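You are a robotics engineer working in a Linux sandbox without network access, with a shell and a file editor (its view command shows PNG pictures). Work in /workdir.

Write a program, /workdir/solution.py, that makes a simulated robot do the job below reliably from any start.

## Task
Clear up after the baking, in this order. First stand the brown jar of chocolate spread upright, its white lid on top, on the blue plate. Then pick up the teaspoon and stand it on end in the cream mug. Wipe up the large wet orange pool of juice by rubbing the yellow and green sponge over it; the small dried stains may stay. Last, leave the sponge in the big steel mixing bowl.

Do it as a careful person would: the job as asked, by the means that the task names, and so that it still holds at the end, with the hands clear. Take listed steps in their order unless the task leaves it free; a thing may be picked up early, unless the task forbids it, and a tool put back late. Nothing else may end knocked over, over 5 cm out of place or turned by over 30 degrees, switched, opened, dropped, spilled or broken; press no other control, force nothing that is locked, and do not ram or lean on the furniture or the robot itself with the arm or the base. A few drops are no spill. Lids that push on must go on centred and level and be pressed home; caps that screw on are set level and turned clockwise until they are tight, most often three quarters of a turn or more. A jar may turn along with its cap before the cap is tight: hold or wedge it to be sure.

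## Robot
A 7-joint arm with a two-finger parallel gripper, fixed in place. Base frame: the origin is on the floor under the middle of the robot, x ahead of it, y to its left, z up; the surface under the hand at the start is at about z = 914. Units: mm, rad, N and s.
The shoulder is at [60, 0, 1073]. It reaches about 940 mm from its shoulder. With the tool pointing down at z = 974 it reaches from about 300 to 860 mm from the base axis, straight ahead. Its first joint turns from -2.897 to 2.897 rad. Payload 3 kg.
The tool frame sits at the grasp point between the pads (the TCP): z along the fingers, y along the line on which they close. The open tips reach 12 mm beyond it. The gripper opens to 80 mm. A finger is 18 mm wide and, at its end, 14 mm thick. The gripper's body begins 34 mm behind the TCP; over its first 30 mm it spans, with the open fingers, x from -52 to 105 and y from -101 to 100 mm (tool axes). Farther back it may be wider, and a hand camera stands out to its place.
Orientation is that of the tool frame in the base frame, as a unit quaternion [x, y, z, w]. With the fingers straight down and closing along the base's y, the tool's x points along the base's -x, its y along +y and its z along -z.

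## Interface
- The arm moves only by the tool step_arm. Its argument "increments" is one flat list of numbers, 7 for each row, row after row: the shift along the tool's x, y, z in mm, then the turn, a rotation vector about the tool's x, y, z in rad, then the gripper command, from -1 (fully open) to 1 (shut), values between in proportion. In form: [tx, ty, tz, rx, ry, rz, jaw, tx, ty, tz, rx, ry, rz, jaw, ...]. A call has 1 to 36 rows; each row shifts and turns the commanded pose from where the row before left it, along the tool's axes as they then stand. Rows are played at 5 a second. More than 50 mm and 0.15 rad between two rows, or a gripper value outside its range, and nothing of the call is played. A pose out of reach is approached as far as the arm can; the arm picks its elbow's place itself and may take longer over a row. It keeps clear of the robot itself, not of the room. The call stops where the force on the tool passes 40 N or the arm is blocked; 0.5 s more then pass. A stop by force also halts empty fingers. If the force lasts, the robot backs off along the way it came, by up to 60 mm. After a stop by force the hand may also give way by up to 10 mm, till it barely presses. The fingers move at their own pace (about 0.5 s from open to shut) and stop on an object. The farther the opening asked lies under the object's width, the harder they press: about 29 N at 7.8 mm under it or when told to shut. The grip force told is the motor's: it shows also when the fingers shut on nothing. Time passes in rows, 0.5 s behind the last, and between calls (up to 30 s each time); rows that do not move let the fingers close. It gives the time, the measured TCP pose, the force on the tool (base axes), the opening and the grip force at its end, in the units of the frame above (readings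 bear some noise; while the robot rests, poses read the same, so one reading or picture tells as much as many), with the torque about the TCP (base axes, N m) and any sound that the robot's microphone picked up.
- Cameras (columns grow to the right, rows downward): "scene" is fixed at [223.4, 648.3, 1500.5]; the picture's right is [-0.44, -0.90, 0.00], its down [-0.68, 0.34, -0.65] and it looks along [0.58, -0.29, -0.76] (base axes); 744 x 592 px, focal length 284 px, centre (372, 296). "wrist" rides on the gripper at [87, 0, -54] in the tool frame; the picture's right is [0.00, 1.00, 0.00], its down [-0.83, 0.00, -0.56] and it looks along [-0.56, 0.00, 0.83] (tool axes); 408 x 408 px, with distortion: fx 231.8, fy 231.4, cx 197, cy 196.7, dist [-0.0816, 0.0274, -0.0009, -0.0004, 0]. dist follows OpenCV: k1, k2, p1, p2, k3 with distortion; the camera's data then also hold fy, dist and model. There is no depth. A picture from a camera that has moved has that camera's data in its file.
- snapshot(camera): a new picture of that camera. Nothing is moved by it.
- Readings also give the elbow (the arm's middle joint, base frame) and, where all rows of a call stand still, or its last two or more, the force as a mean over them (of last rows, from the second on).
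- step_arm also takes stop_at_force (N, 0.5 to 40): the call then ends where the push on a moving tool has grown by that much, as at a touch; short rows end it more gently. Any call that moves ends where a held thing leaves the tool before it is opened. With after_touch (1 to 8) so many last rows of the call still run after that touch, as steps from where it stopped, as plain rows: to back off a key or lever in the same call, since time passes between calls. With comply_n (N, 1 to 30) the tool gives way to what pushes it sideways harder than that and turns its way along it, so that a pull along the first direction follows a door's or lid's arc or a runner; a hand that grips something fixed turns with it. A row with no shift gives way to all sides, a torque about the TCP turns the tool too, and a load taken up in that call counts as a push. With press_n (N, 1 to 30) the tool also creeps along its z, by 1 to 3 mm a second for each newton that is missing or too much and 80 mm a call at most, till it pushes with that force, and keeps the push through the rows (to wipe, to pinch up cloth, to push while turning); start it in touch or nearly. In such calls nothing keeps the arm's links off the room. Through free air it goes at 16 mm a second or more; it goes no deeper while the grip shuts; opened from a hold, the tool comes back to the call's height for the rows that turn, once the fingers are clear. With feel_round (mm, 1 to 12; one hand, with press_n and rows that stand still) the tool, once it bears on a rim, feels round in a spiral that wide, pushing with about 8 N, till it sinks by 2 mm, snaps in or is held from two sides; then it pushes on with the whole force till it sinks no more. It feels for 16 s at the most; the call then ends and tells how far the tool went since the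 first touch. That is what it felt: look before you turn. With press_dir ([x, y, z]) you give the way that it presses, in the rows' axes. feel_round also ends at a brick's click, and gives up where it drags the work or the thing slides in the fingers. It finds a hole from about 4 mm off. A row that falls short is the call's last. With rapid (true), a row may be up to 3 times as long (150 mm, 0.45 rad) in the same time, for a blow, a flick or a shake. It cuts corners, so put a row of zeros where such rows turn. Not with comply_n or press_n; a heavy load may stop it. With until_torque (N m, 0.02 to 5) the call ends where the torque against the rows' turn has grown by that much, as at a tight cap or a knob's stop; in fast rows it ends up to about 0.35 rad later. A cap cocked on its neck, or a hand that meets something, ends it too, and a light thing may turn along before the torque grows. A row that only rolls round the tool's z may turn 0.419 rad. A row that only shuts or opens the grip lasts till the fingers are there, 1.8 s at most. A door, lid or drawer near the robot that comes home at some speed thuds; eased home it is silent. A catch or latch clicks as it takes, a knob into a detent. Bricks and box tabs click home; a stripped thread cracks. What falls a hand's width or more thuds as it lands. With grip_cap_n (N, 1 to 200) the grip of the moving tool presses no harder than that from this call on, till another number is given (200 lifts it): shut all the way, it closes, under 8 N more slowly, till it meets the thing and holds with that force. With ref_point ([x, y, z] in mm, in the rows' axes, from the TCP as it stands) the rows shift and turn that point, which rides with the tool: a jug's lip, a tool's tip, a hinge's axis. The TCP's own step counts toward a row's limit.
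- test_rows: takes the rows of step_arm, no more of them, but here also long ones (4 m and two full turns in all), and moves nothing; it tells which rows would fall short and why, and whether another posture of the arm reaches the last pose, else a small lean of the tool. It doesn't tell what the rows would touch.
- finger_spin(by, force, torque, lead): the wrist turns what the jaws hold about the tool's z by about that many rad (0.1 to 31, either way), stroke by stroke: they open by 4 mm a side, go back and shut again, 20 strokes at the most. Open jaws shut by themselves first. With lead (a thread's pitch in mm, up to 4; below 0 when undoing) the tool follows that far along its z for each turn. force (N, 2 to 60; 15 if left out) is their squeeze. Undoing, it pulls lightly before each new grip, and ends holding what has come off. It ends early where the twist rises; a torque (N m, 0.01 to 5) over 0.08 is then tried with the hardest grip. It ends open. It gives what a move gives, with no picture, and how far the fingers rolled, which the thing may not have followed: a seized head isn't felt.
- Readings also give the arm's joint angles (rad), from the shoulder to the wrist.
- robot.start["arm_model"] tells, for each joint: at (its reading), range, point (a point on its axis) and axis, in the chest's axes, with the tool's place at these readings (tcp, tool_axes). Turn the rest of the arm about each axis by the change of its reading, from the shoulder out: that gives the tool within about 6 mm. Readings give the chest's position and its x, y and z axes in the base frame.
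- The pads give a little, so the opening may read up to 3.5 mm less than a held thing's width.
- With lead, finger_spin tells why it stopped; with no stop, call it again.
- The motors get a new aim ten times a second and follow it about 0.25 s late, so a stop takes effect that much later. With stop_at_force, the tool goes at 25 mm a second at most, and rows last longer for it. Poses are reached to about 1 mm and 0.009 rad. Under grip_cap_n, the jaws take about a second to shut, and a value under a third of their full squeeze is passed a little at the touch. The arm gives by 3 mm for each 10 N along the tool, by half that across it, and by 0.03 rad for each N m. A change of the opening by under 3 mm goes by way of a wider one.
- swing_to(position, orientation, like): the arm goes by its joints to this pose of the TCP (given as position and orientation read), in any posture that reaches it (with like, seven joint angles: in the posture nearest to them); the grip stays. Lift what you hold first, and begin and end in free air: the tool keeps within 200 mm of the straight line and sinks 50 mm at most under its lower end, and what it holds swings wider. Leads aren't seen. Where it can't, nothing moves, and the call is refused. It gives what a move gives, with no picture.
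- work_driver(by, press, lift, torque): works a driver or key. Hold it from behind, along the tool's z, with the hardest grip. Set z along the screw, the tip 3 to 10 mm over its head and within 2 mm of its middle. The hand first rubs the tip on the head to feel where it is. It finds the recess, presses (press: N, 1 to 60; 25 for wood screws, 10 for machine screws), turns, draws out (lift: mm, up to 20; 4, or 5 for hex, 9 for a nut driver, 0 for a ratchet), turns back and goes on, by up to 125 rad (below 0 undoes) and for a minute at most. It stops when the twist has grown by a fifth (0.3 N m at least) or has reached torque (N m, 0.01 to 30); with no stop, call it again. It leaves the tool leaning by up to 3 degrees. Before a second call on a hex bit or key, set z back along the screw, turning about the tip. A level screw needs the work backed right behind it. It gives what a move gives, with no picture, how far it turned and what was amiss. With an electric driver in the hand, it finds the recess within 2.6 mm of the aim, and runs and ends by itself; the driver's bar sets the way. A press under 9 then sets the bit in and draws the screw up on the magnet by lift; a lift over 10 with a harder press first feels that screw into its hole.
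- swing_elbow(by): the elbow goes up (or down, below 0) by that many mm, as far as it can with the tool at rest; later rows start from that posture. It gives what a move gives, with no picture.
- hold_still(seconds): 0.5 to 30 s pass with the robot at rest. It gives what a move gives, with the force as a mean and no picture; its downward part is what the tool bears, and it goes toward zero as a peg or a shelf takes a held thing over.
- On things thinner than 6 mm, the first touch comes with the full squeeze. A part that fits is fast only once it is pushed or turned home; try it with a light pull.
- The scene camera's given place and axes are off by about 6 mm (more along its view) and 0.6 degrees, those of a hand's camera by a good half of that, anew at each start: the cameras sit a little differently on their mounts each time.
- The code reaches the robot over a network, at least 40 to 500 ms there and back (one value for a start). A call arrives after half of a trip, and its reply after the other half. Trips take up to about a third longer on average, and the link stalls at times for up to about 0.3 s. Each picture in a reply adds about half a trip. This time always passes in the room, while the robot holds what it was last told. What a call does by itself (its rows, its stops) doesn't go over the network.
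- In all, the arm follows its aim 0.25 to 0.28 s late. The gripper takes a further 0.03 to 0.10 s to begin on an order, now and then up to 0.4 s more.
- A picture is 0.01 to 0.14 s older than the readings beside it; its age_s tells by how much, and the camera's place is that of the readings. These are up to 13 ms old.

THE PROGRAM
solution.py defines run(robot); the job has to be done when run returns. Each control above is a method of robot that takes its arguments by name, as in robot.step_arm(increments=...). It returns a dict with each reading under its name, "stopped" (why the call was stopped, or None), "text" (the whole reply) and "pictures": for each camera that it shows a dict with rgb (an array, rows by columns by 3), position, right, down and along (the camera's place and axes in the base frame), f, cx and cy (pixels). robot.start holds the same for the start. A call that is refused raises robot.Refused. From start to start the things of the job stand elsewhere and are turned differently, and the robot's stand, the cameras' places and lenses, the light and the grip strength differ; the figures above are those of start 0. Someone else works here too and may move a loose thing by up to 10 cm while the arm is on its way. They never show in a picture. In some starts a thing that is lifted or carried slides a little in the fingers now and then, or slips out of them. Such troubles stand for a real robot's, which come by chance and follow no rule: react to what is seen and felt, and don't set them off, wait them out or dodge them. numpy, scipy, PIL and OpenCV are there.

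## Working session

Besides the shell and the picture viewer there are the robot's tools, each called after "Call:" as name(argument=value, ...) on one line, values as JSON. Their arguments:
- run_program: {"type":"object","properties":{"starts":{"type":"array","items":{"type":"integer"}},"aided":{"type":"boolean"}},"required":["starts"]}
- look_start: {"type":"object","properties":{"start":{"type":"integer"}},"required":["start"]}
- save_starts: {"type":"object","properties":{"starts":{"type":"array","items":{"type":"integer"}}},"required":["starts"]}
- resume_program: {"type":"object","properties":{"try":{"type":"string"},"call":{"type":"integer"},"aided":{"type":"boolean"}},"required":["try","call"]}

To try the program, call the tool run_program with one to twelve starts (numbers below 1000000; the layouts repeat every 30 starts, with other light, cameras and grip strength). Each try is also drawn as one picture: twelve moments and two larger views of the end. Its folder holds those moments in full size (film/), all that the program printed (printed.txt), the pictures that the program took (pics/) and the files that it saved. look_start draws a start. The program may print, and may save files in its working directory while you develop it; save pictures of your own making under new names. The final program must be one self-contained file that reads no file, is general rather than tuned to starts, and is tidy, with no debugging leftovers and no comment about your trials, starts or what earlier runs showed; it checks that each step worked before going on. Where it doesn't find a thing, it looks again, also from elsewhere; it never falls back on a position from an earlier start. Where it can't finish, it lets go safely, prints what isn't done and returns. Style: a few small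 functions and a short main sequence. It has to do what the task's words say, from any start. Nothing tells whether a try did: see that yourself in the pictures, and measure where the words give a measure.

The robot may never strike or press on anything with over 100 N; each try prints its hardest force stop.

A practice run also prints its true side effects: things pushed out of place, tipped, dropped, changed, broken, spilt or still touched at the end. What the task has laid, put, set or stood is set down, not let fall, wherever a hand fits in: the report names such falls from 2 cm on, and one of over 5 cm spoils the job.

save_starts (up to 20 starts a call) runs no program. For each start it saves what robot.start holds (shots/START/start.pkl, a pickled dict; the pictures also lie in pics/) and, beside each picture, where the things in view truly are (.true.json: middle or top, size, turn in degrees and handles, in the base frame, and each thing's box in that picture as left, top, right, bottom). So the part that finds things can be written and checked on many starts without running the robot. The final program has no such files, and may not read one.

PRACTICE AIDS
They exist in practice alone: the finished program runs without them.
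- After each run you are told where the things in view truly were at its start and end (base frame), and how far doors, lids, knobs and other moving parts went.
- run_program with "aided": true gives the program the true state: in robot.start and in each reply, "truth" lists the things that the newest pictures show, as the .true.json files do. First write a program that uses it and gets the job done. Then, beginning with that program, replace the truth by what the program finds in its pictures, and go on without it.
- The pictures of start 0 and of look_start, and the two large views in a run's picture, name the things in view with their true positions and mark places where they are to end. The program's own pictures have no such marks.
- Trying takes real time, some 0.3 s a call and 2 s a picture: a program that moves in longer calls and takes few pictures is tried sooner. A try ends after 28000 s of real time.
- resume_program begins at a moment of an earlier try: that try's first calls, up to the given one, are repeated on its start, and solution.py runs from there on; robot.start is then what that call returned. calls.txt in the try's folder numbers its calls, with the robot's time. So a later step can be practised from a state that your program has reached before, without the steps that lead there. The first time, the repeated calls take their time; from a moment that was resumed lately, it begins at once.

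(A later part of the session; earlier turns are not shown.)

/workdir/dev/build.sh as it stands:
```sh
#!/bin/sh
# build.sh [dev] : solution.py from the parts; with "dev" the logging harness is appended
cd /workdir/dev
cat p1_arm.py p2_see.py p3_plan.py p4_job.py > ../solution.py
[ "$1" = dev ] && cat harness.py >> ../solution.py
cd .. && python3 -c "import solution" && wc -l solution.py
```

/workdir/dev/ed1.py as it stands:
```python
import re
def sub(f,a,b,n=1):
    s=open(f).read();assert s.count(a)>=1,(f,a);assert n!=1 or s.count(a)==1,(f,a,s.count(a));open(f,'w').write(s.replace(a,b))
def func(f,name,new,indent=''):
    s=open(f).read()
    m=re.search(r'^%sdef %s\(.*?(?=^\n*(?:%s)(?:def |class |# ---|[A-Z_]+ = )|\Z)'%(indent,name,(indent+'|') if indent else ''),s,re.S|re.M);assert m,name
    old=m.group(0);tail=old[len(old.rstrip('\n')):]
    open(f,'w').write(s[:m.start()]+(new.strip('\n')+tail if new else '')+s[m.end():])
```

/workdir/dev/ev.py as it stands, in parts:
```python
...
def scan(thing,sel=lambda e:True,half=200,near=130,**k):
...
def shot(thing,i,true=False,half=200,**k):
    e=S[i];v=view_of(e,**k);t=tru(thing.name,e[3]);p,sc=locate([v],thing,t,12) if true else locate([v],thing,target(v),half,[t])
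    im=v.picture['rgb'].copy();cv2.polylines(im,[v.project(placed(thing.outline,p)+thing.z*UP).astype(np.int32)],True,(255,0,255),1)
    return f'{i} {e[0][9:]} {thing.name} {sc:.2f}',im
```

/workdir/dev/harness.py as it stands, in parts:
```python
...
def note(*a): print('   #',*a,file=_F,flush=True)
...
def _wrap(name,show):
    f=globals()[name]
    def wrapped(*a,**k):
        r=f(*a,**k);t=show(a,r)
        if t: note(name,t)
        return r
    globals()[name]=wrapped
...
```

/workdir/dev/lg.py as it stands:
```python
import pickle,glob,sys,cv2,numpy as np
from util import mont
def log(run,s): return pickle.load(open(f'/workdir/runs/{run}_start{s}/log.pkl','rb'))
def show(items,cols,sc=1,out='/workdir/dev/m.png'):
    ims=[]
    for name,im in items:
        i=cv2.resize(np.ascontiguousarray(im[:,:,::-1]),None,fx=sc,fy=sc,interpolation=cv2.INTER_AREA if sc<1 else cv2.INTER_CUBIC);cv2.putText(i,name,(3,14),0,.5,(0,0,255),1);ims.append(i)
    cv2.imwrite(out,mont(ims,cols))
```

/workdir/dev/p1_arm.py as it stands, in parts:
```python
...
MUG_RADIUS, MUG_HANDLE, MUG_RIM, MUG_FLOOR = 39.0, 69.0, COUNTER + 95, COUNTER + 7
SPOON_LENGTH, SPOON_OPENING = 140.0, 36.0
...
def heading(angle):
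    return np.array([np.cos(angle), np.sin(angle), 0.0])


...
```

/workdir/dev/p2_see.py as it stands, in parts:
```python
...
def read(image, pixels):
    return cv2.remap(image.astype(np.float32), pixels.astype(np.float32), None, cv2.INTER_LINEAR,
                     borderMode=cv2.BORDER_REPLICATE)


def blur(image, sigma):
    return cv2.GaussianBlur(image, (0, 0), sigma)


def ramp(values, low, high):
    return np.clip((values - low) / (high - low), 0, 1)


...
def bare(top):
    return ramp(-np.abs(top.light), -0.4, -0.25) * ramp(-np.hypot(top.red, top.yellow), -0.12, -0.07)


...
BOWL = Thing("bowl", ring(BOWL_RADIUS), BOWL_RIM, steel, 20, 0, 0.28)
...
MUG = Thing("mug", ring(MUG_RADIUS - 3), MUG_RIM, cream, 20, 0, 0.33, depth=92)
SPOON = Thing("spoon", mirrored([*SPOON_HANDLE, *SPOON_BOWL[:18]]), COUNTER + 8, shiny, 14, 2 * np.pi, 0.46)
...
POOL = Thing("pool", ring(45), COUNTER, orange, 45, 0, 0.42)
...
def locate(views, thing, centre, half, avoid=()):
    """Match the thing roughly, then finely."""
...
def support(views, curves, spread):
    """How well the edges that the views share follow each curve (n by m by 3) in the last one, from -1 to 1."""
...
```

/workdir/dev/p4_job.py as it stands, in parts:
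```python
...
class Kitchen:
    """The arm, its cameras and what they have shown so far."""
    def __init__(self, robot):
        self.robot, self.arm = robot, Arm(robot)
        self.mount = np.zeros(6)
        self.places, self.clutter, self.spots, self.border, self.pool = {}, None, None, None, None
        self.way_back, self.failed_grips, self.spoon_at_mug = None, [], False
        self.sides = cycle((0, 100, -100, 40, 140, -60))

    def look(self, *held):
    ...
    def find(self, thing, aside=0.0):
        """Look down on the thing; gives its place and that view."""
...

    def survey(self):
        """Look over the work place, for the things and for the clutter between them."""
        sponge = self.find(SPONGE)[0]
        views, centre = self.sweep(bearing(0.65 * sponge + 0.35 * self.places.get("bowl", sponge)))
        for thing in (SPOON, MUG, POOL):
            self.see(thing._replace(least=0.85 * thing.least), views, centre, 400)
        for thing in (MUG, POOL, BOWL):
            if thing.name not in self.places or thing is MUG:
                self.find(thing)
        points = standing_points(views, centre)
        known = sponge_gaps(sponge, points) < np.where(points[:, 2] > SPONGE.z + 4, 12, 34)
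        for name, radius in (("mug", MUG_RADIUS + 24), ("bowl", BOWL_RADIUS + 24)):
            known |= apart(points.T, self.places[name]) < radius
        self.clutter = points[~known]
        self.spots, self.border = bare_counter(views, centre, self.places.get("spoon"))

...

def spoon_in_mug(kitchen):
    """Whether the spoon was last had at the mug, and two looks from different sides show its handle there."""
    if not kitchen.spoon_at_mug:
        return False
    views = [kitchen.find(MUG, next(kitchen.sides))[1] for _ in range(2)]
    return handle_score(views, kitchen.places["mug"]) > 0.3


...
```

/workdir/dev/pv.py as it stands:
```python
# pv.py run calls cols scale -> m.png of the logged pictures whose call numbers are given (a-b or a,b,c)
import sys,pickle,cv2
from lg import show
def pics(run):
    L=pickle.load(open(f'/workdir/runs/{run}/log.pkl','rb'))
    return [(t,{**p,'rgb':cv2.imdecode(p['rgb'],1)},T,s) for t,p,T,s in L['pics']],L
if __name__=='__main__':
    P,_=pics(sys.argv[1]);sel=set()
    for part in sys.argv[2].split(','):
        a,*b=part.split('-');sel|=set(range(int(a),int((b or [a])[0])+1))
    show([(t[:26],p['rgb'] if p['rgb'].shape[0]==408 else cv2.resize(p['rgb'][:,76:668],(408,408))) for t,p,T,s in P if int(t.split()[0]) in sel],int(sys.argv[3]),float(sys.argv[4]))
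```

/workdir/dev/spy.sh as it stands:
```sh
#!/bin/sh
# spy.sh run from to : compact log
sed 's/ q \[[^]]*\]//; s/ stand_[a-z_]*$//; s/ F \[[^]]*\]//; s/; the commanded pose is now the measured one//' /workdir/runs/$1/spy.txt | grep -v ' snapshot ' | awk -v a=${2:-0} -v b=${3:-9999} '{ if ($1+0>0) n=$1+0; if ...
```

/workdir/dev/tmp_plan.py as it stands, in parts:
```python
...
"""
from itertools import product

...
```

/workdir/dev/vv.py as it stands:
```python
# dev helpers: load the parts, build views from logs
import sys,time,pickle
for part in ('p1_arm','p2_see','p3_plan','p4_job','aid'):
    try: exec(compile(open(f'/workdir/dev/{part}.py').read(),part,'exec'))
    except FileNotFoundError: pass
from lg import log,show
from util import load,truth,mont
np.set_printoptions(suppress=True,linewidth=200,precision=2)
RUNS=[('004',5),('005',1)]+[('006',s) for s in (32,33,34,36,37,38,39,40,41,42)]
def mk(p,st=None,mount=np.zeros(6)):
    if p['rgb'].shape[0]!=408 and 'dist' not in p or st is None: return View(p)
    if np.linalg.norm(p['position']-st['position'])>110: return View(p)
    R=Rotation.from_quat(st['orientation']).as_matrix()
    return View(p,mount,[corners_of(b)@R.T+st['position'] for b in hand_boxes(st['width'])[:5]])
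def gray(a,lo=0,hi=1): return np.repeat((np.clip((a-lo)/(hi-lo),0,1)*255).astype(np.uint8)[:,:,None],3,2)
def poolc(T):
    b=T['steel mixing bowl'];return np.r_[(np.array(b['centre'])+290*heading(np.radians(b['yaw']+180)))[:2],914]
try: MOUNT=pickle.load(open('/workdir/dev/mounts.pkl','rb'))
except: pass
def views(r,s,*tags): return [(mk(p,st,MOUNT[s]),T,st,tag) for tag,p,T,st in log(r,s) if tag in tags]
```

View /workdir/dev/m.png

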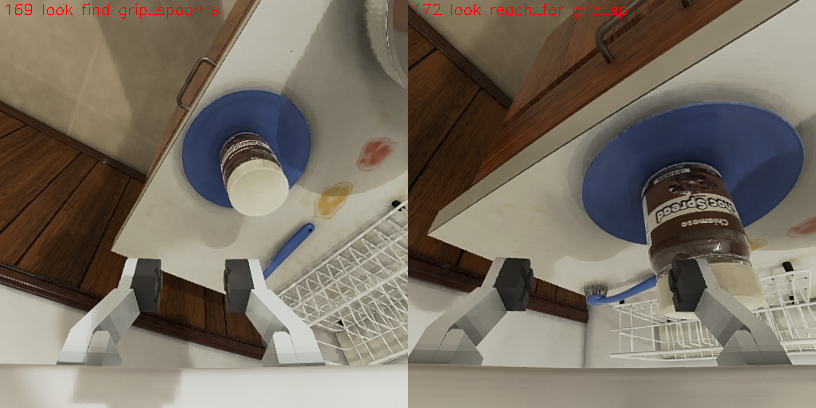

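```bash
cd /workdir/dev && cat > t55.py <<'E'
from ev import *
from pv import pics
def shiny2(lo,hi):
    def f(top):
        level = np.clip(160 + 100 * top.light, 0, 255).astype(np.uint8)
        ground = cv2.medianBlur(level, 2 * int(30 / top.step) + 1)
        contrast = cv2.absdiff(level, ground).astype(np.float32)
        return ramp(contrast, 5, 25) * ramp(top.red, -0.15, -0.08) * ramp(-top.yellow, -0.4, -0.25)*ramp(ground.astype(np.float32),lo,hi)
    return f
P,L=pics('027_start341')
for t,p,T,s in P:
    if int(t.split()[0]) in (169,172):
        v=mk(p,s,L['mount'])
        print(t,[locate([v],SPOON._replace(colour=c),[586,-130],75) for c in (shiny,shiny2(95,115),shiny2(100,120))])
sel=lambda e: ('grip_spoon' in e[1] or 'survey' in e[1]) and e[3].get('teaspoon',{'centre':[0,0,999]})['centre'][2]<935 and hash(e[1])%2==0 and 'reach_for' not in e[1]
import sys
c={'0':shiny,'1':shiny2(95,115)}[sys.argv[1]]
scan(SPOON._replace(colour=c),sel)
E
export PYTHONHASHSEED=1; (timeout 550 python3 t55.py 0 > a.txt &  timeout 550 python3 t55.py 1 > b.txt; wait); cat a.txt; tail -2 b.txt
```

```text
169 look find grip_spoon stand_spoon_in_mug [(array([ 586. , -130. ,    2.3]), np.float32(0.58197206)), (array([ 577.5 , -121.5 ,    2.26]), np.float32(0.41650492)), (array([ 576.5 , -119.  ,    2.26]), np.float32(0.4114569))]
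172 look reach_for grip_spoon stand_spoon_in_mug [(array([ 576.5, -127. ,    5.4]), np.float32(0.49183893)), (array([ 584.  , -134.5 ,    5.43]), np.float32(0.45072627)), (array([ 603.  , -149.  ,    5.49]), np.float32(0.41624093))]
spoon good 61 med 0.68 p5 0.57 0.48[717 d4] 0.51[719 d8] 0.56[424 d4] 0.57[564 d2] 0.57[600 d2] 0.59[318 d4]
   bad 197 p95 0.58 0.67[711 d446] 0.66[320 d328] 0.65[690 d448] 0.65[838 d379] 0.64[614 d360] 0.64[709 d432]
spoon good 61 med 0.68 p5 0.57 0.49[717 d2] 0.52[719 d2] 0.56[424 d4] 0.57[564 d2] 0.57[600 d2] 0.59[318 d4]
   bad 197 p95 0.58 0.67[711 d446] 0.66[320 d328] 0.65[690 d448] 0.64[838 d379] 0.64[614 d369] 0.63[709 d432]
```

```bash
cd /workdir/dev && cat > t56.py <<'E'
from ev import *
exec(open('t55.py').read().split('P,L=')[0].split('from pv import pics')[1])
sel=lambda e: ('grip_spoon' in e[1] or 'survey' in e[1]) and e[3].get('teaspoon',{'centre':[0,0,999]})['centre'][2]<935 and hash(e[1])%2==0 and 'reach_for' not in e[1]
T=SPOON._replace(colour=shiny2(95,115))
g,b=scan(T,sel)
print(np.percentile([x[0] for x in b],[25,50,75,90]))
show([shot(T,i) for s,i,d in b[:45:3]],5,0.7)
E
export PYTHONHASHSEED=1; timeout 550 python3 t56.py
```

```text
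spoon good 61 med 0.68 p5 0.57 0.49[717 d2] 0.52[719 d2] 0.56[424 d4] 0.57[564 d2] 0.57[600 d2] 0.59[318 d4]
   bad 197 p95 0.58 0.67[711 d446] 0.66[320 d328] 0.65[690 d448] 0.64[838 d379] 0.64[614 d369] 0.63[709 d432]
[0.35 0.38 0.43 0.53]
```

View /workdir/dev/m.png

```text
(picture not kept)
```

```bash
cd /workdir/dev && cat > t57.py <<'E'
from ev import *
from pv import pics
import sys
def base(top):
    level = np.clip(160 + 100 * top.light, 0, 255).astype(np.uint8)
    ground = cv2.medianBlur(level, 2 * int(30 / top.step) + 1)
    contrast = cv2.absdiff(level, ground).astype(np.float32)
    return ramp(contrast, 5, 25) * ramp(top.red, -0.15, -0.08) * ramp(-top.yellow, -0.4, -0.25),ground.astype(np.float32)
def A(top):
    c,g=base(top);return c*ramp(-top.red,-0.25,-0.15)*ramp(g,95,115)
def B(top):
    c,g=base(top);near=blur(bare(top).astype(np.float32),25/top.step)
    return c*ramp(-top.red,-0.25,-0.15)*ramp(near,0.1,0.3)
def C(top):
    c,g=base(top);grey=ramp(-np.hypot(top.red,top.yellow),-0.2,-0.12)*ramp(top.light,-0.7,-0.5)
    return c*ramp(-top.red,-0.25,-0.15)*ramp(blur(grey.astype(np.float32),20/top.step),0.35,0.55)
sel=lambda e: ('grip_spoon' in e[1] or 'survey' in e[1]) and e[3].get('teaspoon',{'centre':[0,0,999]})['centre'][2]<935 and hash(e[1])%2==0 and 'reach_for' not in e[1]
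P,L=pics('027_start341')
for k in sys.argv[1]:
    c=globals()[k];print(k)
    for t,p,T,s in P:
        if int(t.split()[0]) in (169,172):
            v=mk(p,s,L['mount']);print('  341:',locate([v],SPOON._replace(colour=c),[586,-130],75)[1])
    g,b=scan(SPOON._replace(colour=c),sel);print(np.percentile([x[0] for x in b],[25,50,75,90]),flush=True)
E
export PYTHONHASHSEED=1; (timeout 560 python3 t57.py AC > a.txt &  timeout 560 python3 t57.py B > b.txt; wait); cat a.txt b.txt
```

```text
A
  341: 0.42162007
  341: 0.45072627
spoon good 61 med 0.67 p5 0.55 0.49[717 d2] 0.50[564 d5] 0.50[719 d8] 0.55[600 d2] 0.56[424 d4] 0.58[287 d5]
   bad 197 p95 0.52 0.62[320 d328] 0.57[847 d306] 0.57[841 d337] 0.55[650 d54] 0.54[6 d332] 0.54[596 d397]
[0.35 0.37 0.41 0.47]
C
  341: 0.43007982
  341: 0.4817674
spoon good 61 med 0.67 p5 0.51 0.48[717 d2] 0.50[564 d5] 0.50[719 d8] 0.51[600 d5] 0.56[424 d4] 0.58[287 d5]
   bad 197 p95 0.52 0.62[320 d328] 0.57[847 d306] 0.57[841 d337] 0.55[650 d54] 0.54[598 d412] 0.54[6 d332]
[0.35 0.38 0.42 0.48]
B
  341: 0.5098989
  341: 0.4375482
spoon good 61 med 0.67 p5 0.55 0.48[717 d4] 0.50[564 d5] 0.50[719 d8] 0.55[600 d2] 0.56[424 d4] 0.58[287 d5]
   bad 197 p95 0.52 0.62[320 d328] 0.57[847 d306] 0.57[841 d337] 0.55[650 d54] 0.54[598 d412] 0.54[596 d397]
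[0.35 0.38 0.41 0.47]
```

```bash
cd /workdir/dev && cat > e10.py <<'E'
from ed1 import *
func('p2_see.py','shiny','''
def shiny(top):
    level = np.clip(160 + 100 * top.light, 0, 255).astype(np.uint8)
    ground = cv2.medianBlur(level, 2 * int(30 / top.step) + 1).astype(np.float32)
    tint = ramp(top.red, -0.15, -0.08) * ramp(-top.yellow, -0.4, -0.25)
    return ramp(np.abs(level - ground), 5, 25) * ramp(ground, 95, 115) * tint
''')
func('p2_see.py','handle_score','''
def handle_scores(mug, view):
    """How well the view shows each of the ways in which a thin handle may lean on the mug's rim and stick out."""
    offsets = (-24, -12, 0, 12, 24)
    angle, ahead, aside, rim = np.array(list(product(np.arange(0, 2 * np.pi, 0.06), offsets, offsets, (28, 34)))).T
    feet, rests = (np.column_stack([spots.real + mug[0], spots.imag + mug[1], np.full(len(spots), z)]) for spots, z in (
        ((ahead + 1j * aside) * np.exp(1j * angle), MUG_FLOOR), (rim * np.exp(1j * angle), MUG_RIM)))
    along = (rests - feet) / np.linalg.norm(rests - feet, axis=1, keepdims=True)
    return support([view], np.linspace(rests + 3 * along, feet + (SPOON_LENGTH - 3) * along, 20, axis=1), 0.8)
''')
E
python3 e10.py; grep -n "cycle\|sides\|handle_score" p*.py harness.py
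```

```text
p1_arm.py:8:from itertools import cycle, product
p2_see.py:262:def handle_scores(mug, view):
p3_plan.py:225:    ends, sides = (spots - centre) @ along, (spots - centre) @ across
p3_plan.py:226:    lanes = np.linspace(0.75 * sides.min(), 0.75 * sides.max(), int(np.ptp(sides) / 40) + 2)
p4_job.py:17:        self.sides = cycle((0, 100, -100, 40, 140, -60))
p4_job.py:153:    """Take the jar by its lid. The looks from three sides also show how the hand's camera sits."""
p4_job.py:213:    sides = (0,) if arm.state["width"] > 4.2 else (1, -1)
p4_job.py:214:    tip, axis, score = max((fit_held_spoon(views, *arm.measured(), tip, axis, side) for side in sides),
p4_job.py:282:    """Whether the spoon was last had at the mug, and two looks from different sides show its handle there."""
p4_job.py:285:    views = [kitchen.find(MUG, next(kitchen.sides))[1] for _ in range(2)]
p4_job.py:286:    return handle_score(views, kitchen.places["mug"]) > 0.3
harness.py:56:_wrap('handle_score',lambda a,r:f'score {r:.2f}')
```

```bash
cd /workdir/dev && cat > e11.py <<'E'
from ed1 import *
func('p2_see.py','handle_scores','''
def handle_scores(mug, view):
    """How well the view shows each of the ways in which a thin handle may lean on the mug's rim and stick out."""
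    offsets, handles = (-24, -12, 0, 12, 24), []
    for angle, rim, ahead, aside in product(np.arange(0, 2 * np.pi, 0.06), (28, 34), offsets, offsets):
        foot = np.r_[mug[:2], MUG_FLOOR] + ahead * heading(angle) + aside * heading(angle + np.pi / 2)
        rest = np.r_[mug[:2], MUG_RIM] + rim * heading(angle)
        along = (rest - foot) / np.linalg.norm(rest - foot)
        handles.append(np.linspace(rest + 3 * along, foot + (SPOON_LENGTH - 3) * along, 20))
    return support([view], np.array(handles), 0.8)
''')
sub('p1_arm.py','from itertools import cycle, product','from itertools import product')
sub('p4_job.py','''        self.way_back, self.failed_grips, self.spoon_at_mug = None, [], False
        self.sides = cycle((0, 100, -100, 40, 140, -60))
''','''        self.way_back, self.failed_grips, self.empty_mug, self.spoon_at_mug = None, [], None, False
''')
sub('p4_job.py','''    def survey(self):
''','''    def inspect_mug(self):
        """The scores of all handles that might stick out of the mug, in looks from three sides."""
        return np.array([handle_scores(*self.find(MUG, aside)) for aside in (100, -100, 0)])

    def survey(self):
''')
sub('p4_job.py','''        for thing in (MUG, POOL, BOWL):
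            if thing.name not in self.places or thing is MUG:
                self.find(thing)
''','''        for thing in (POOL, BOWL):
            if thing.name not in self.places:
                self.find(thing)
        self.empty_mug = self.inspect_mug().clip(0)
''')
func('p4_job.py','spoon_in_mug','''
def spoon_in_mug(kitchen):
    """Whether the spoon was last had at the mug, and a handle shows there that the empty mug did not have."""
    return kitchen.spoon_at_mug and (kitchen.inspect_mug() - kitchen.empty_mug).mean(axis=0).max() > 0.4
''')
sub('harness.py',"_wrap('handle_score',lambda a,r:f'score {r:.2f}')\n","")
sub('harness.py',"_K=[]\n",'''_K=[]
_insp=Kitchen.inspect_mug
def _inspect(s):
    r=_insp(s)
    if s.empty_mug is not None:
        d=r-s.empty_mug;i=d.mean(axis=0).argmax();note(f'HANDLE {d.mean(axis=0).max():.2f} views {d[:,i]} single {d.max(axis=1)} plain {r.mean(axis=0).max():.2f} z {s.robot.T["teaspoon"]["centre"][2] if s.robot.T else 0}')
    else: note(f'EMPTY plain {r.mean(axis=0).max():.2f}')
    return r
Kitchen.inspect_mug=_inspect
''')
E
python3 e11.py; sh build.sh dev
```

```text
1241 solution.py
```

Call:
run_program(starts=[341,355,348,356,357,358,359,360,361,362,363,364], aided=true)

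```text
start 341: the program ran to its end; ended at 284 s after 163 calls; force stops 0; side effects: none; picture: runs/028_start341/film.png
truly, at the start (base frame, mm): choc spread jar middle [488.0, 177.0, 973.0], turned -45.0 degrees; side plate middle [663.0, -63.0, 924.0], turned 81.0 degrees; teaspoon middle [307.0, 535.0, 921.0], turned -131.0 degrees; mug middle [676.0, 566.0, 961.0], turned 16.0 degrees; sponge middle [426.0, 393.0, 930.0]; steel mixing bowl middle [488.0, 177.0, 976.0], turned -45.0 degrees
truly, at the end (base frame, mm): choc spread jar middle [663.0, -64.0, 975.0], turned -74.0 degrees; side plate middle [663.0, -63.0, 924.0], turned 81.0 degrees; teaspoon middle [681.0, 569.0, 986.0], turned -149.0 degrees; mug middle [676.0, 567.0, 961.0], turned 16.0 degrees; sponge middle [489.0, 174.0, 934.0]; steel mixing bowl middle [488.0, 177.0, 976.0], turned -45.0 degrees; lid middle [663.0, -64.0, 1024.0], turned -74.0 degrees; side plate middle [686.0, 318.0, 924.0], turned -45.0 degrees
truly, parts that move: utensil drawer slides from 0 (shut) to 380 (open) mm: 0 at the start, 0 to 0 on the way, 0 at the end; coffee drawer slides from 0 (shut) to 380 (open) mm: 0 at the start, 0 to 0 on the way, 0 at the end; degreaser trigger turns from 0 (shut) to 22 (open) degrees: -0 at the start, -0 to -0 on the way, -0 at the end
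All done.
t 283.6 calls 163

start 355: the program ran to its end; ended at 280 s after 165 calls; force stops 0; side effects: none; picture: runs/028_start355/film.png
truly, at the start (base frame, mm): choc spread jar middle [470.0, -270.0, 973.0], turned -90.0 degrees; side plate middle [440.0, -736.0, 924.0], turned 65.0 degrees; teaspoon middle [619.0, -91.0, 921.0], turned -162.0 degrees; mug middle [870.0, -127.0, 961.0], turned -82.0 degrees; sponge middle [627.0, 50.0, 930.0]; steel mixing bowl middle [470.0, -270.0, 976.0], turned -90.0 degrees; can lid middle [680.0, 290.0, 1024.0], turned -90.0 degrees; pod jar lid middle [640.0, 390.0, 1028.0], turned -28.0 degrees; coffee pod middle [615.0, 205.0, 936.0], turned -90.0 degrees; food can middle [680.0, 290.0, 968.0], turned -90.0 degrees; coffee pod middle [690.0, 205.0, 936.0], turned -50.0 degrees; pod jar middle [640.0, 390.0, 975.0], turned -28.0 degrees
truly, at the end (base frame, mm): choc spread jar middle [439.0, -737.0, 975.0], turned -119.0 degrees; side plate middle [440.0, -736.0, 924.0], turned 65.0 degrees; teaspoon middle [889.0, -115.0, 986.0], turned 171.0 degrees; mug middle [870.0, -127.0, 961.0], turned -82.0 degrees; sponge middle [471.0, -270.0, 934.0]; steel mixing bowl middle [470.0, -270.0, 976.0], turned -90.0 degrees; side plate middle [710.0, -310.0, 924.0], turned -90.0 degrees
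truly, parts that move: coffee drawer slides from 0 (shut) to 380 (open) mm: 0 at the start, 0 to 0 on the way, 0 at the end; utensil drawer slides from 0 (shut) to 380 (open) mm: 0 at the start, 0 to 0 on the way, 0 at the end; degreaser trigger turns from 0 (shut) to 22 (open) degrees: -0 at the start, -0 to -0 on the way, -0 at the end
All done.
t 279.8 calls 165

start 348: the program ran to its end; ended at 473 s after 263 calls; force stops 0; side effects: none; picture: runs/028_start348/film.png
truly, at the start (base frame, mm): choc spread jar middle [453.0, 212.0, 973.0], turned -45.0 degrees; side plate middle [669.0, -45.0, 924.0], turned -158.0 degrees; teaspoon middle [450.0, 489.0, 921.0], turned -151.0 degrees; mug middle [534.0, 644.0, 961.0], turned -17.0 degrees; sponge middle [312.0, 544.0, 930.0]; steel mixing bowl middle [453.0, 212.0, 976.0], turned -45.0 degrees; lid middle [453.0, 212.0, 1021.0], turned -45.0 degrees
truly, at the end (base frame, mm): choc spread jar middle [668.0, -45.0, 975.0], turned -78.0 degrees; side plate middle [669.0, -45.0, 924.0], turned -158.0 degrees; teaspoon middle [532.0, 667.0, 986.0], turned -122.0 degrees; mug middle [534.0, 644.0, 961.0], turned -17.0 degrees; sponge middle [454.0, 211.0, 934.0]; steel mixing bowl middle [453.0, 212.0, 976.0], turned -45.0 degrees; side plate middle [651.0, 354.0, 924.0], turned -45.0 degrees; lid middle [668.0, -45.0, 1024.0], turned -78.0 degrees
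truly, parts that move: coffee drawer slides from 0 (shut) to 380 (open) mm: 0 at the start, 0 to 0 on the way, 0 at the end; degreaser trigger turns from 0 (shut) to 22 (open) degrees: -0 at the start, -0 to -0 on the way, -0 at the end; utensil drawer slides from 0 (shut) to 380 (open) mm: 0 at the start, 0 to 0 on the way, 0 at the end
stand_spoon_in_mug: the arm stopped on its way (stopped in row 7: the held thing left the tool; the commanded pose is now the measured one)
stand_spoon_in_mug: the spoon is no longer under the hand
stand_spoon_in_mug: the arm stopped on its way (stopped in row 7: the held thing left the tool; the commanded pose is now the measured one)
All done.
t 472.8 calls 263

start 356: the program ran to its end; ended at 359 s after 188 calls; force stops 0; side effects: none; picture: runs/028_start356/film.png
truly, at the start (base frame, mm): choc spread jar middle [523.0, 141.0, 973.0], turned -45.0 degrees; side plate middle [682.0, -117.0, 924.0], turned -139.0 degrees; teaspoon middle [562.0, 402.0, 921.0], turned 61.0 degrees; mug middle [543.0, 555.0, 961.0], turned 9.0 degrees; sponge middle [363.0, 489.0, 930.0]; steel mixing bowl middle [523.0, 141.0, 976.0], turned -45.0 degrees; can lid middle [276.0, 686.0, 1024.0], turned -45.0 degrees; lid middle [523.0, 141.0, 1021.0], turned -45.0 degrees; coffee pod middle [290.0, 580.0, 936.0], turned -45.0 degrees
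truly, at the end (base frame, mm): choc spread jar middle [680.0, -116.0, 975.0], turned -73.0 degrees; side plate middle [682.0, -117.0, 924.0], turned -139.0 degrees; teaspoon middle [542.0, 569.0, 986.0], turned -136.0 degrees; mug middle [543.0, 555.0, 961.0], turned 9.0 degrees; sponge middle [525.0, 144.0, 934.0]; steel mixing bowl middle [523.0, 141.0, 976.0], turned -45.0 degrees; lid middle [680.0, -116.0, 1024.0], turned -73.0 degrees; side plate middle [721.0, 283.0, 924.0], turned -45.0 degrees
truly, parts that move: utensil drawer slides from 0 (shut) to 380 (open) mm: 0 at the start, 0 to 0 on the way, 0 at the end; coffee drawer slides from 0 (shut) to 380 (open) mm: 0 at the start, 0 to 0 on the way, 0 at the end; degreaser trigger turns from 0 (shut) to 22 (open) degrees: -0 at the start, -0 to -0 on the way, -0 at the end
stand_spoon_in_mug: the spoon is no longer under the hand
All done.
t 358.5 calls 188

start 357: the program ran to its end; ended at 378 s after 194 calls; force stops 0; side effects: none; picture: runs/028_start357/film.png
truly, at the start (base frame, mm): choc spread jar middle [488.0, 177.0, 973.0], turned -45.0 degrees; side plate middle [702.0, -66.0, 924.0], turned -69.0 degrees; teaspoon middle [557.0, 479.0, 921.0], turned 125.0 degrees; mug middle [616.0, 561.0, 961.0], turned 157.0 degrees; sponge middle [386.0, 505.0, 930.0]; steel mixing bowl middle [488.0, 177.0, 976.0], turned -45.0 degrees; lid middle [488.0, 177.0, 1021.0], turned -45.0 degrees; coffee pod middle [255.0, 615.0, 936.0], turned -45.0 degrees
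truly, at the end (base frame, mm): choc spread jar middle [702.0, -67.0, 975.0], turned -73.0 degrees; side plate middle [702.0, -66.0, 924.0], turned -69.0 degrees; teaspoon middle [648.0, 572.0, 986.0], turned -124.0 degrees; mug middle [616.0, 561.0, 961.0], turned 157.0 degrees; sponge middle [490.0, 178.0, 934.0]; steel mixing bowl middle [488.0, 177.0, 976.0], turned -45.0 degrees; lid middle [702.0, -67.0, 1024.0], turned -73.0 degrees; side plate middle [686.0, 318.0, 924.0], turned -45.0 degrees
truly, parts that move: coffee drawer slides from 0 (shut) to 380 (open) mm: 0 at the start, 0 to 0 on the way, 0 at the end; degreaser trigger turns from 0 (shut) to 22 (open) degrees: -0 at the start, -0 to -0 on the way, -0 at the end
stand_spoon_in_mug: the spoon is no longer under the hand
All done.
t 377.9 calls 194

start 358: the program ran to its end; ended at 261 s after 148 calls; force stops 0; side effects: top sponge was laid on the spill, not wiped over it; picture: runs/028_start358/film.png
truly, at the start (base frame, mm): choc spread jar middle [417.0, 177.0, 973.0], turned -45.0 degrees; side plate middle [616.0, -53.0, 924.0], turned -79.0 degrees; teaspoon middle [535.0, 476.0, 921.0], turned 44.0 degrees; mug middle [448.0, 568.0, 961.0], turned -8.0 degrees; sponge middle [314.0, 624.0, 930.0]; steel mixing bowl middle [417.0, 177.0, 976.0], turned -45.0 degrees; lid middle [417.0, 177.0, 1021.0], turned -45.0 degrees; side plate middle [615.0, 318.0, 924.0], turned -45.0 degrees
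truly, at the end (base frame, mm): side plate middle [616.0, -53.0, 924.0], turned -79.0 degrees; teaspoon middle [445.0, 589.0, 986.0], turned -121.0 degrees; mug middle [448.0, 568.0, 961.0], turned -8.0 degrees; sponge middle [314.0, 624.0, 930.0]; steel mixing bowl middle [417.0, 177.0, 976.0], turned -45.0 degrees; coffee pod middle [184.0, 615.0, 936.0], turned -45.0 degrees; coffee pod middle [237.0, 668.0, 936.0], turned -5.0 degrees; can lid middle [170.0, 721.0, 1024.0], turned -45.0 degrees; side plate middle [615.0, 318.0, 924.0], turned -45.0 degrees; tumbler middle [544.0, 728.0, 960.0], turned -45.0 degrees; degreaser spray head middle [703.0, 675.0, 1054.0], turned -45.0 degrees; food can middle [170.0, 721.0, 968.0], turned -45.0 degrees; degreaser bottle middle [696.0, 668.0, 1028.0], turned -45.0 degrees; measuring jug middle [396.0, 863.0, 986.0], turned -25.0 degrees; pod jar lid middle [71.0, 764.0, 1028.0], turned 17.0 degrees
truly, parts that move: degreaser trigger turns from 0 (shut) to 22 (open) degrees: -0 at the start, -0 to -0 on the way, -0 at the end
stand_spoon_in_mug: the arm stopped on its way (out of reach)
stand_spoon_in_mug: the arm stopped on its way (out of reach)
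stand_spoon_in_mug: the arm stopped on its way (out of reach)
stand_spoon_in_mug: the arm stopped on its way (out of reach)
stand_spoon_in_mug: the arm stopped on its way (out of reach)
stand_spoon_in_mug: the arm stopped on its way (out of reach)
stand_spoon_in_mug: the arm stopped on its way (out of reach)
stand_spoon_in_mug: the arm stopped on its way (out of reach)
stand_spoon_in_mug: the arm stopped on its way (out of reach)
stand_spoon_in_mug: the arm stopped on its way (out of reach)
stand_spoon_in_mug: the arm stopped on its way (out of reach)
stand_spoon_in_mug: the arm stopped on its way (out of reach)
stand_spoon_in_mug: the arm stopped on its way (out of reach)
stand_spoon_in_mug: the arm stopped on its way (out of reach)
stand_spoon_in_mug: the arm stopped on its way (out of reach)
Not done: stand spoon in mug, wipe pool, leave sponge in bowl
t 261.2 calls 148

start 359: the program ran to its end; ended at 322 s after 157 calls; force stops 0; side effects: none; picture: runs/028_start359/film.png
truly, at the start (base frame, mm): choc spread jar middle [452.0, 142.0, 973.0], turned -45.0 degrees; side plate middle [723.0, -179.0, 924.0], turned 153.0 degrees; teaspoon middle [304.0, 495.0, 921.0], turned -152.0 degrees; mug middle [523.0, 531.0, 961.0], turned -120.0 degrees; sponge middle [148.0, 512.0, 930.0]; steel mixing bowl middle [452.0, 142.0, 976.0], turned -45.0 degrees; lid middle [452.0, 142.0, 1021.0], turned -45.0 degrees
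truly, at the end (base frame, mm): choc spread jar middle [722.0, -179.0, 975.0], turned -80.0 degrees; side plate middle [723.0, -179.0, 924.0], turned 153.0 degrees; teaspoon middle [548.0, 563.0, 986.0], turned -122.0 degrees; mug middle [523.0, 531.0, 961.0], turned -120.0 degrees; sponge middle [457.0, 143.0, 934.0]; steel mixing bowl middle [452.0, 142.0, 976.0], turned -45.0 degrees; side plate middle [650.0, 283.0, 924.0], turned -45.0 degrees
truly, parts that move: coffee drawer slides from 0 (shut) to 380 (open) mm: 0 at the start, 0 to 0 on the way, 0 at the end; degreaser trigger turns from 0 (shut) to 22 (open) degrees: -0 at the start, -0 to -0 on the way, -0 at the end
All done.
t 320.9 calls 157

start 360: the program ran to its end; ended at 232 s after 131 calls; force stops 0; side effects: none; picture: runs/028_start360/film.png
truly, at the start (base frame, mm): choc spread jar middle [453.0, 212.0, 973.0], turned -45.0 degrees; side plate middle [741.0, -85.0, 924.0], turned -62.0 degrees; teaspoon middle [363.0, 464.0, 921.0], turned -177.0 degrees; mug middle [548.0, 595.0, 961.0], turned -66.0 degrees; sponge middle [395.0, 676.0, 930.0]; steel mixing bowl middle [453.0, 212.0, 976.0], turned -45.0 degrees; lid middle [453.0, 212.0, 1021.0], turned -45.0 degrees
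truly, at the end (base frame, mm): choc spread jar middle [742.0, -85.0, 975.0], turned -81.0 degrees; side plate middle [741.0, -85.0, 924.0], turned -62.0 degrees; teaspoon middle [557.0, 627.0, 985.0], turned -128.0 degrees; mug middle [548.0, 595.0, 961.0], turned -66.0 degrees; sponge middle [456.0, 210.0, 934.0]; steel mixing bowl middle [452.0, 211.0, 976.0], turned -43.0 degrees; side plate middle [651.0, 354.0, 924.0], turned -45.0 degrees
truly, parts that move: coffee drawer slides from 0 (shut) to 380 (open) mm: 0 at the start, 0 to 0 on the way, 0 at the end; degreaser trigger turns from 0 (shut) to 22 (open) degrees: -0 at the start, -0 to -0 on the way, -0 at the end
All done.
t 232.1 calls 131

start 361: the program ran to its end; ended at 338 s after 196 calls; force stops 0; side effects: none; picture: runs/028_start361/film.png
truly, at the start (base frame, mm): choc spread jar middle [488.0, 177.0, 973.0], turned -45.0 degrees; side plate middle [718.0, -66.0, 924.0], turned -52.0 degrees; teaspoon middle [422.0, 390.0, 921.0], turned -163.0 degrees; mug middle [549.0, 543.0, 961.0], turned 111.0 degrees; sponge middle [378.0, 566.0, 930.0]; steel mixing bowl middle [488.0, 177.0, 976.0], turned -45.0 degrees; lid middle [488.0, 177.0, 1021.0], turned -45.0 degrees
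truly, at the end (base frame, mm): choc spread jar middle [717.0, -63.0, 975.0], turned -73.0 degrees; side plate middle [718.0, -66.0, 924.0], turned -52.0 degrees; teaspoon middle [570.0, 543.0, 985.0], turned -131.0 degrees; mug middle [549.0, 543.0, 961.0], turned 111.0 degrees; sponge middle [497.0, 181.0, 936.0]; steel mixing bowl middle [488.0, 177.0, 976.0], turned -45.0 degrees; lid middle [717.0, -63.0, 1024.0], turned -73.0 degrees; side plate middle [686.0, 318.0, 924.0], turned -45.0 degrees
truly, parts that move: coffee drawer slides from 0 (shut) to 380 (open) mm: 0 at the start, 0 to 0 on the way, 0 at the end; degreaser trigger turns from 0 (shut) to 22 (open) degrees: -0 at the start, -0 to -0 on the way, -0 at the end
stand_spoon_in_mug: the fingers did not get the spoon's handle
All done.
t 337.7 calls 196

start 362: the program ran to its end; ended at 319 s after 178 calls; force stops 0; side effects: none; picture: runs/028_start362/film.png
truly, at the start (base frame, mm): choc spread jar middle [420.0, -170.0, 973.0], turned -90.0 degrees; side plate middle [368.0, -502.0, 924.0], turned -118.0 degrees; teaspoon middle [564.0, 116.0, 921.0], turned 52.0 degrees; mug middle [855.0, -35.0, 961.0], turned 63.0 degrees; sponge middle [703.0, 95.0, 930.0]; steel mixing bowl middle [420.0, -170.0, 976.0], turned -90.0 degrees; lid middle [420.0, -170.0, 1021.0], turned -90.0 degrees
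truly, at the end (base frame, mm): choc spread jar middle [370.0, -503.0, 975.0], turned -123.0 degrees; side plate middle [368.0, -502.0, 924.0], turned -118.0 degrees; teaspoon middle [869.0, -56.0, 986.0], turned 175.0 degrees; mug middle [855.0, -35.0, 961.0], turned 63.0 degrees; sponge middle [424.0, -170.0, 934.0]; steel mixing bowl middle [420.0, -170.0, 976.0], turned -90.0 degrees; side plate middle [660.0, -210.0, 924.0], turned -90.0 degrees; lid middle [370.0, -503.0, 1024.0], turned -123.0 degrees
truly, parts that move: degreaser trigger turns from 0 (shut) to 22 (open) degrees: -0 at the start, -0 to -0 on the way, -0 at the end; utensil drawer slides from 0 (shut) to 380 (open) mm: 0 at the start, 0 to 0 on the way, 0 at the end
stand_spoon_in_mug: the spoon is no longer under the hand
All done.
t 317.9 calls 178

start 363: the program ran to its end; ended at 728 s after 478 calls; force stops 0; side effects: none; picture: runs/028_start363/film.png
truly, at the start (base frame, mm): choc spread jar middle [520.0, -220.0, 973.0], turned -90.0 degrees; side plate middle [536.0, -468.0, 924.0], turned -177.0 degrees; teaspoon middle [679.0, 4.0, 921.0], turned -119.0 degrees; mug middle [921.0, -63.0, 961.0], turned 102.0 degrees; sponge middle [780.0, 60.0, 930.0]; steel mixing bowl middle [520.0, -220.0, 976.0], turned -90.0 degrees; coffee pod middle [665.0, 255.0, 936.0], turned -90.0 degrees; can lid middle [730.0, 340.0, 1024.0], turned -90.0 degrees; pod jar lid middle [690.0, 440.0, 1028.0], turned -28.0 degrees
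truly, at the end (base frame, mm): choc spread jar middle [536.0, -471.0, 975.0], turned -108.0 degrees; side plate middle [536.0, -468.0, 924.0], turned -177.0 degrees; mug middle [921.0, -63.0, 961.0], turned 103.0 degrees; sponge middle [522.0, -219.0, 934.0]; steel mixing bowl middle [520.0, -220.0, 976.0], turned -90.0 degrees; lid middle [536.0, -471.0, 1024.0], turned -108.0 degrees; side plate middle [760.0, -260.0, 924.0], turned -90.0 degrees
truly, parts that move: coffee drawer slides from 0 (shut) to 380 (open) mm: 0 at the start, 0 to 0 on the way, 0 at the end; utensil drawer slides from 0 (shut) to 380 (open) mm: 0 at the start, 0 to 0 on the way, 0 at the end
stand_spoon_in_mug: the spoon is no longer under the hand
stand_spoon_in_mug: the spoon's handle is not seen over the mug
stand_spoon_in_mug: the spoon is nowhere to be seen
stand_spoon_in_mug: the spoon is nowhere to be seen
All done.
t 728.1 calls 478

start 364: the program ran to its end; ended at 346 s after 185 calls; force stops 0; side effects: none; picture: runs/028_start364/film.png
truly, at the start (base frame, mm): choc spread jar middle [488.0, 177.0, 973.0], turned -45.0 degrees; side plate middle [733.0, -84.0, 924.0], turned -38.0 degrees; teaspoon middle [567.0, 462.0, 921.0], turned 147.0 degrees; mug middle [699.0, 580.0, 961.0], turned 31.0 degrees; sponge middle [375.0, 585.0, 930.0]; steel mixing bowl middle [488.0, 177.0, 976.0], turned -45.0 degrees; lid middle [488.0, 177.0, 1021.0], turned -45.0 degrees; can lid middle [240.0, 721.0, 1024.0], turned -45.0 degrees; coffee pod middle [255.0, 615.0, 936.0], turned -45.0 degrees; coffee pod middle [308.0, 668.0, 936.0], turned -5.0 degrees
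truly, at the end (base frame, mm): choc spread jar middle [732.0, -85.0, 975.0], turned -75.0 degrees; side plate middle [733.0, -84.0, 924.0], turned -38.0 degrees; mug middle [699.0, 580.0, 961.0], turned 31.0 degrees; sponge middle [490.0, 179.0, 934.0]; steel mixing bowl middle [488.0, 177.0, 976.0], turned -45.0 degrees; side plate middle [686.0, 318.0, 924.0], turned -45.0 degrees; lid middle [732.0, -85.0, 1024.0], turned -75.0 degrees
truly, parts that move: utensil drawer slides from 0 (shut) to 380 (open) mm: 0 at the start, 0 to 0 on the way, 0 at the end; coffee drawer slides from 0 (shut) to 380 (open) mm: 0 at the start, 0 to 0 on the way, 0 at the end
All done.
t 346.0 calls 185
```

```bash
cd /workdir; for d in runs/028_*; do echo $d; grep -h "HANDLE\|EMPTY" $d/spy.txt; done; sh dev/spy.sh 028_start358 95 125 | cut -c1-200
```

```text
runs/028_start341
   # EMPTY plain 0.31
   # HANDLE 0.68 views [0.73 0.69 0.63] single [0.92 0.79 0.85] plain 0.78 z 986.0
runs/028_start348
   # EMPTY plain 0.28
   # HANDLE 0.54 views [0.64 0.44 0.54] single [0.86 0.88 0.92] plain 0.63 z 986.0
runs/028_start355
   # EMPTY plain 0.39
   # HANDLE 0.59 views [0.51 0.73 0.52] single [0.87 0.86 0.89] plain 0.72 z 986.0
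runs/028_start356
   # EMPTY plain 0.55
   # HANDLE 0.68 views [0.81 0.7  0.53] single [0.81 0.91 0.77] plain 0.68 z 986.0
runs/028_start357
   # EMPTY plain 0.30
   # HANDLE 0.77 views [0.85 0.62 0.83] single [0.88 0.88 0.94] plain 0.77 z 986.0
runs/028_start358
   # EMPTY plain 0.52
runs/028_start359
   # EMPTY plain 0.78
   # HANDLE 0.57 views [0.58 0.76 0.36] single [0.9  0.92 0.79] plain 0.57 z 986.0
runs/028_start360
   # EMPTY plain 0.35
   # HANDLE 0.46 views [0.47 0.4  0.51] single [0.83 0.81 0.92] plain 0.60 z 985.0
runs/028_start361
   # EMPTY plain 0.63
   # HANDLE 0.71 views [0.78 0.75 0.58] single [0.93 0.86 0.88] plain 0.71 z 985.0
runs/028_start362
   # EMPTY plain 0.32
   # HANDLE 0.73 views [0.89 0.42 0.87] single [0.93 0.91 0.93] plain 0.89 z 986.0
runs/028_start363
   # EMPTY plain 0.45
   # HANDLE 0.34 views [0.26 0.35 0.4 ] single [0.69 0.79 0.86] plain 0.45 z 984.0
   # HANDLE 0.39 views [0.31 0.46 0.41] single [0.78 0.71 0.85] plain 0.57 z 984.0
   # HANDLE 0.37 views [0.37 0.38 0.34] single [0.78 0.84 0.88] plain 0.45 z 984.0
   # HANDLE 0.42 views [0.36 0.3  0.59] single [0.74 0.66 0.81] plain 0.52 z 984.0
runs/028_start364
   # EMPTY plain 0.23
   # HANDLE 0.68 views [0.58 0.81 0.67] single [0.86 0.89 0.95] plain 0.68 z 986.0
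95 step_ 179.3 [121, 491, 929] w 36.0 0.0 TOUCH @ feel touch_down grip_spoon
96 step_ 180.7 [121, 491, 929] w 25.6 0.1 @ grip grip_spoon
97 step_ 182.2 [121, 492, 929] w 15.6 0.0 @ grip grip_spoon
98 step_ 183.6 [121, 491, 929] w 6.3 30.9 @ grip grip_spoon
99 step_ 185.0 [121, 490, 929] w 6.3 29.5 @ grip grip_spoon
100 step_ 187.3 [119, 492, 1038] w 6.3 30.6 @ move retrace lift grip_spoon
101 step_ 189.8 [123, 508, 1200] w 6.3 30.6 @ move travel find lower_spoon
102 swing 193.8 [122, 506, 1199] w 6.3 30.5 @ swing travel find lower_spoon
103 step_ 196.8 [306, 560, 1215] w 6.3 30.1 @ move travel find lower_spoon
   # locate mug n=1 [433.   570.03   0.  ] score 0.63 err 4
   # fit_held_spoon side 0 tip [84.34  5.93 74.29] was [90.81 -0.   66.16] true [88.17  1.67 64.01] score 0.65
   # spoon_stands merit 9.0 [ 432.91  559.07 1033.02    4.13   -0.93]
105 step_ 199.6 [414, 534, 1176] w 6.3 30.3 @ move lower_spoon
107 step_ 201.2 [434, 559, 1145] w 6.3 30.0 @ move lower_spoon
   # fit_held_spoon side 0 tip [86.13  5.22 65.87] was [84.34  5.93 74.29] true [88.66  5.1  64.08] score 0.66
   # spoon_stands merit 7.0 [ 432.16  559.21 1039.01    4.13   -1.01]
109 step_ 202.9 [418, 534, 1171] w 6.3 30.0 @ move lower_spoon
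111 step_ 205.0 [432, 559, 1141] w 6.3 30.1 @ move lower_spoon
   # fit_held_spoon side 0 tip [84.37  5.26 69.73] was [86.13  5.22 65.87] true [89.07  3.64 63.1 ] score 0.62
113 step_ 209.3 [432, 558, 1091] w 6.5 30.0 @ feel lower_spoon
   # match mug off [-1.5  7.5] score 0.49
115 step_ 215.1 [432, 560, 1029] w 6.5 29.6 TOUCH @ feel lower_spoon
116 step_ 216.7 [432, 560, 1029] w 29.6 0.1 @ grip
117 step_ 218.7 [400, 511, 1068] w 29.6 0.1 @ move
118 step_ 219.9 [400, 511, 1125] w 29.6 0.0 @ move
119 step_ 222.6 [381, 476, 1157] w 29.6 0.1 out of reach, approached as far as the arm can: row 4 (row 4: joint 5, 6 at its end (1 is at the shoulder); sh @ move travel f
   # TROUBLE the arm stopped on its way (out of reach)
120 step_ 224.1 [381, 476, 1156] w 29.6 0.0 @ grip release let_go
121 step_ 225.3 [380, 476, 1156] w 29.6 0.0 out of reach, approached as far as the arm can: row 2 (row 2: joint 5, 6 at its end (1 is at the shoulder); sh @ move travel f
   # TROUBLE the arm stopped on its way (out of reach)
122 step_ 226.7 [380, 476, 1157] w 29.6 0.1 @ grip release let_go
123 step_ 228.1 [380, 475, 1158] w 29.6 0.0 out of reach, approached as far as the arm can: row 2 (row 2: joint 5, 6 at its end (1 is at the shoulder); sh @ move travel f
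   # TROUBLE the arm stopped on its way (out of reach)
124 step_ 229.5 [380, 475, 1158] w 29.6 0.0 @ grip release let_go
125 step_ 230.8 [379, 474, 1159] w 29.6 0.1 out of reach, approached as far as the arm can: row 2 (row 2: joint 5, 6 at its end (1 is at the shoulder); sh @ move travel f
   # TROUBLE the arm stopped on its way (out of reach)
```

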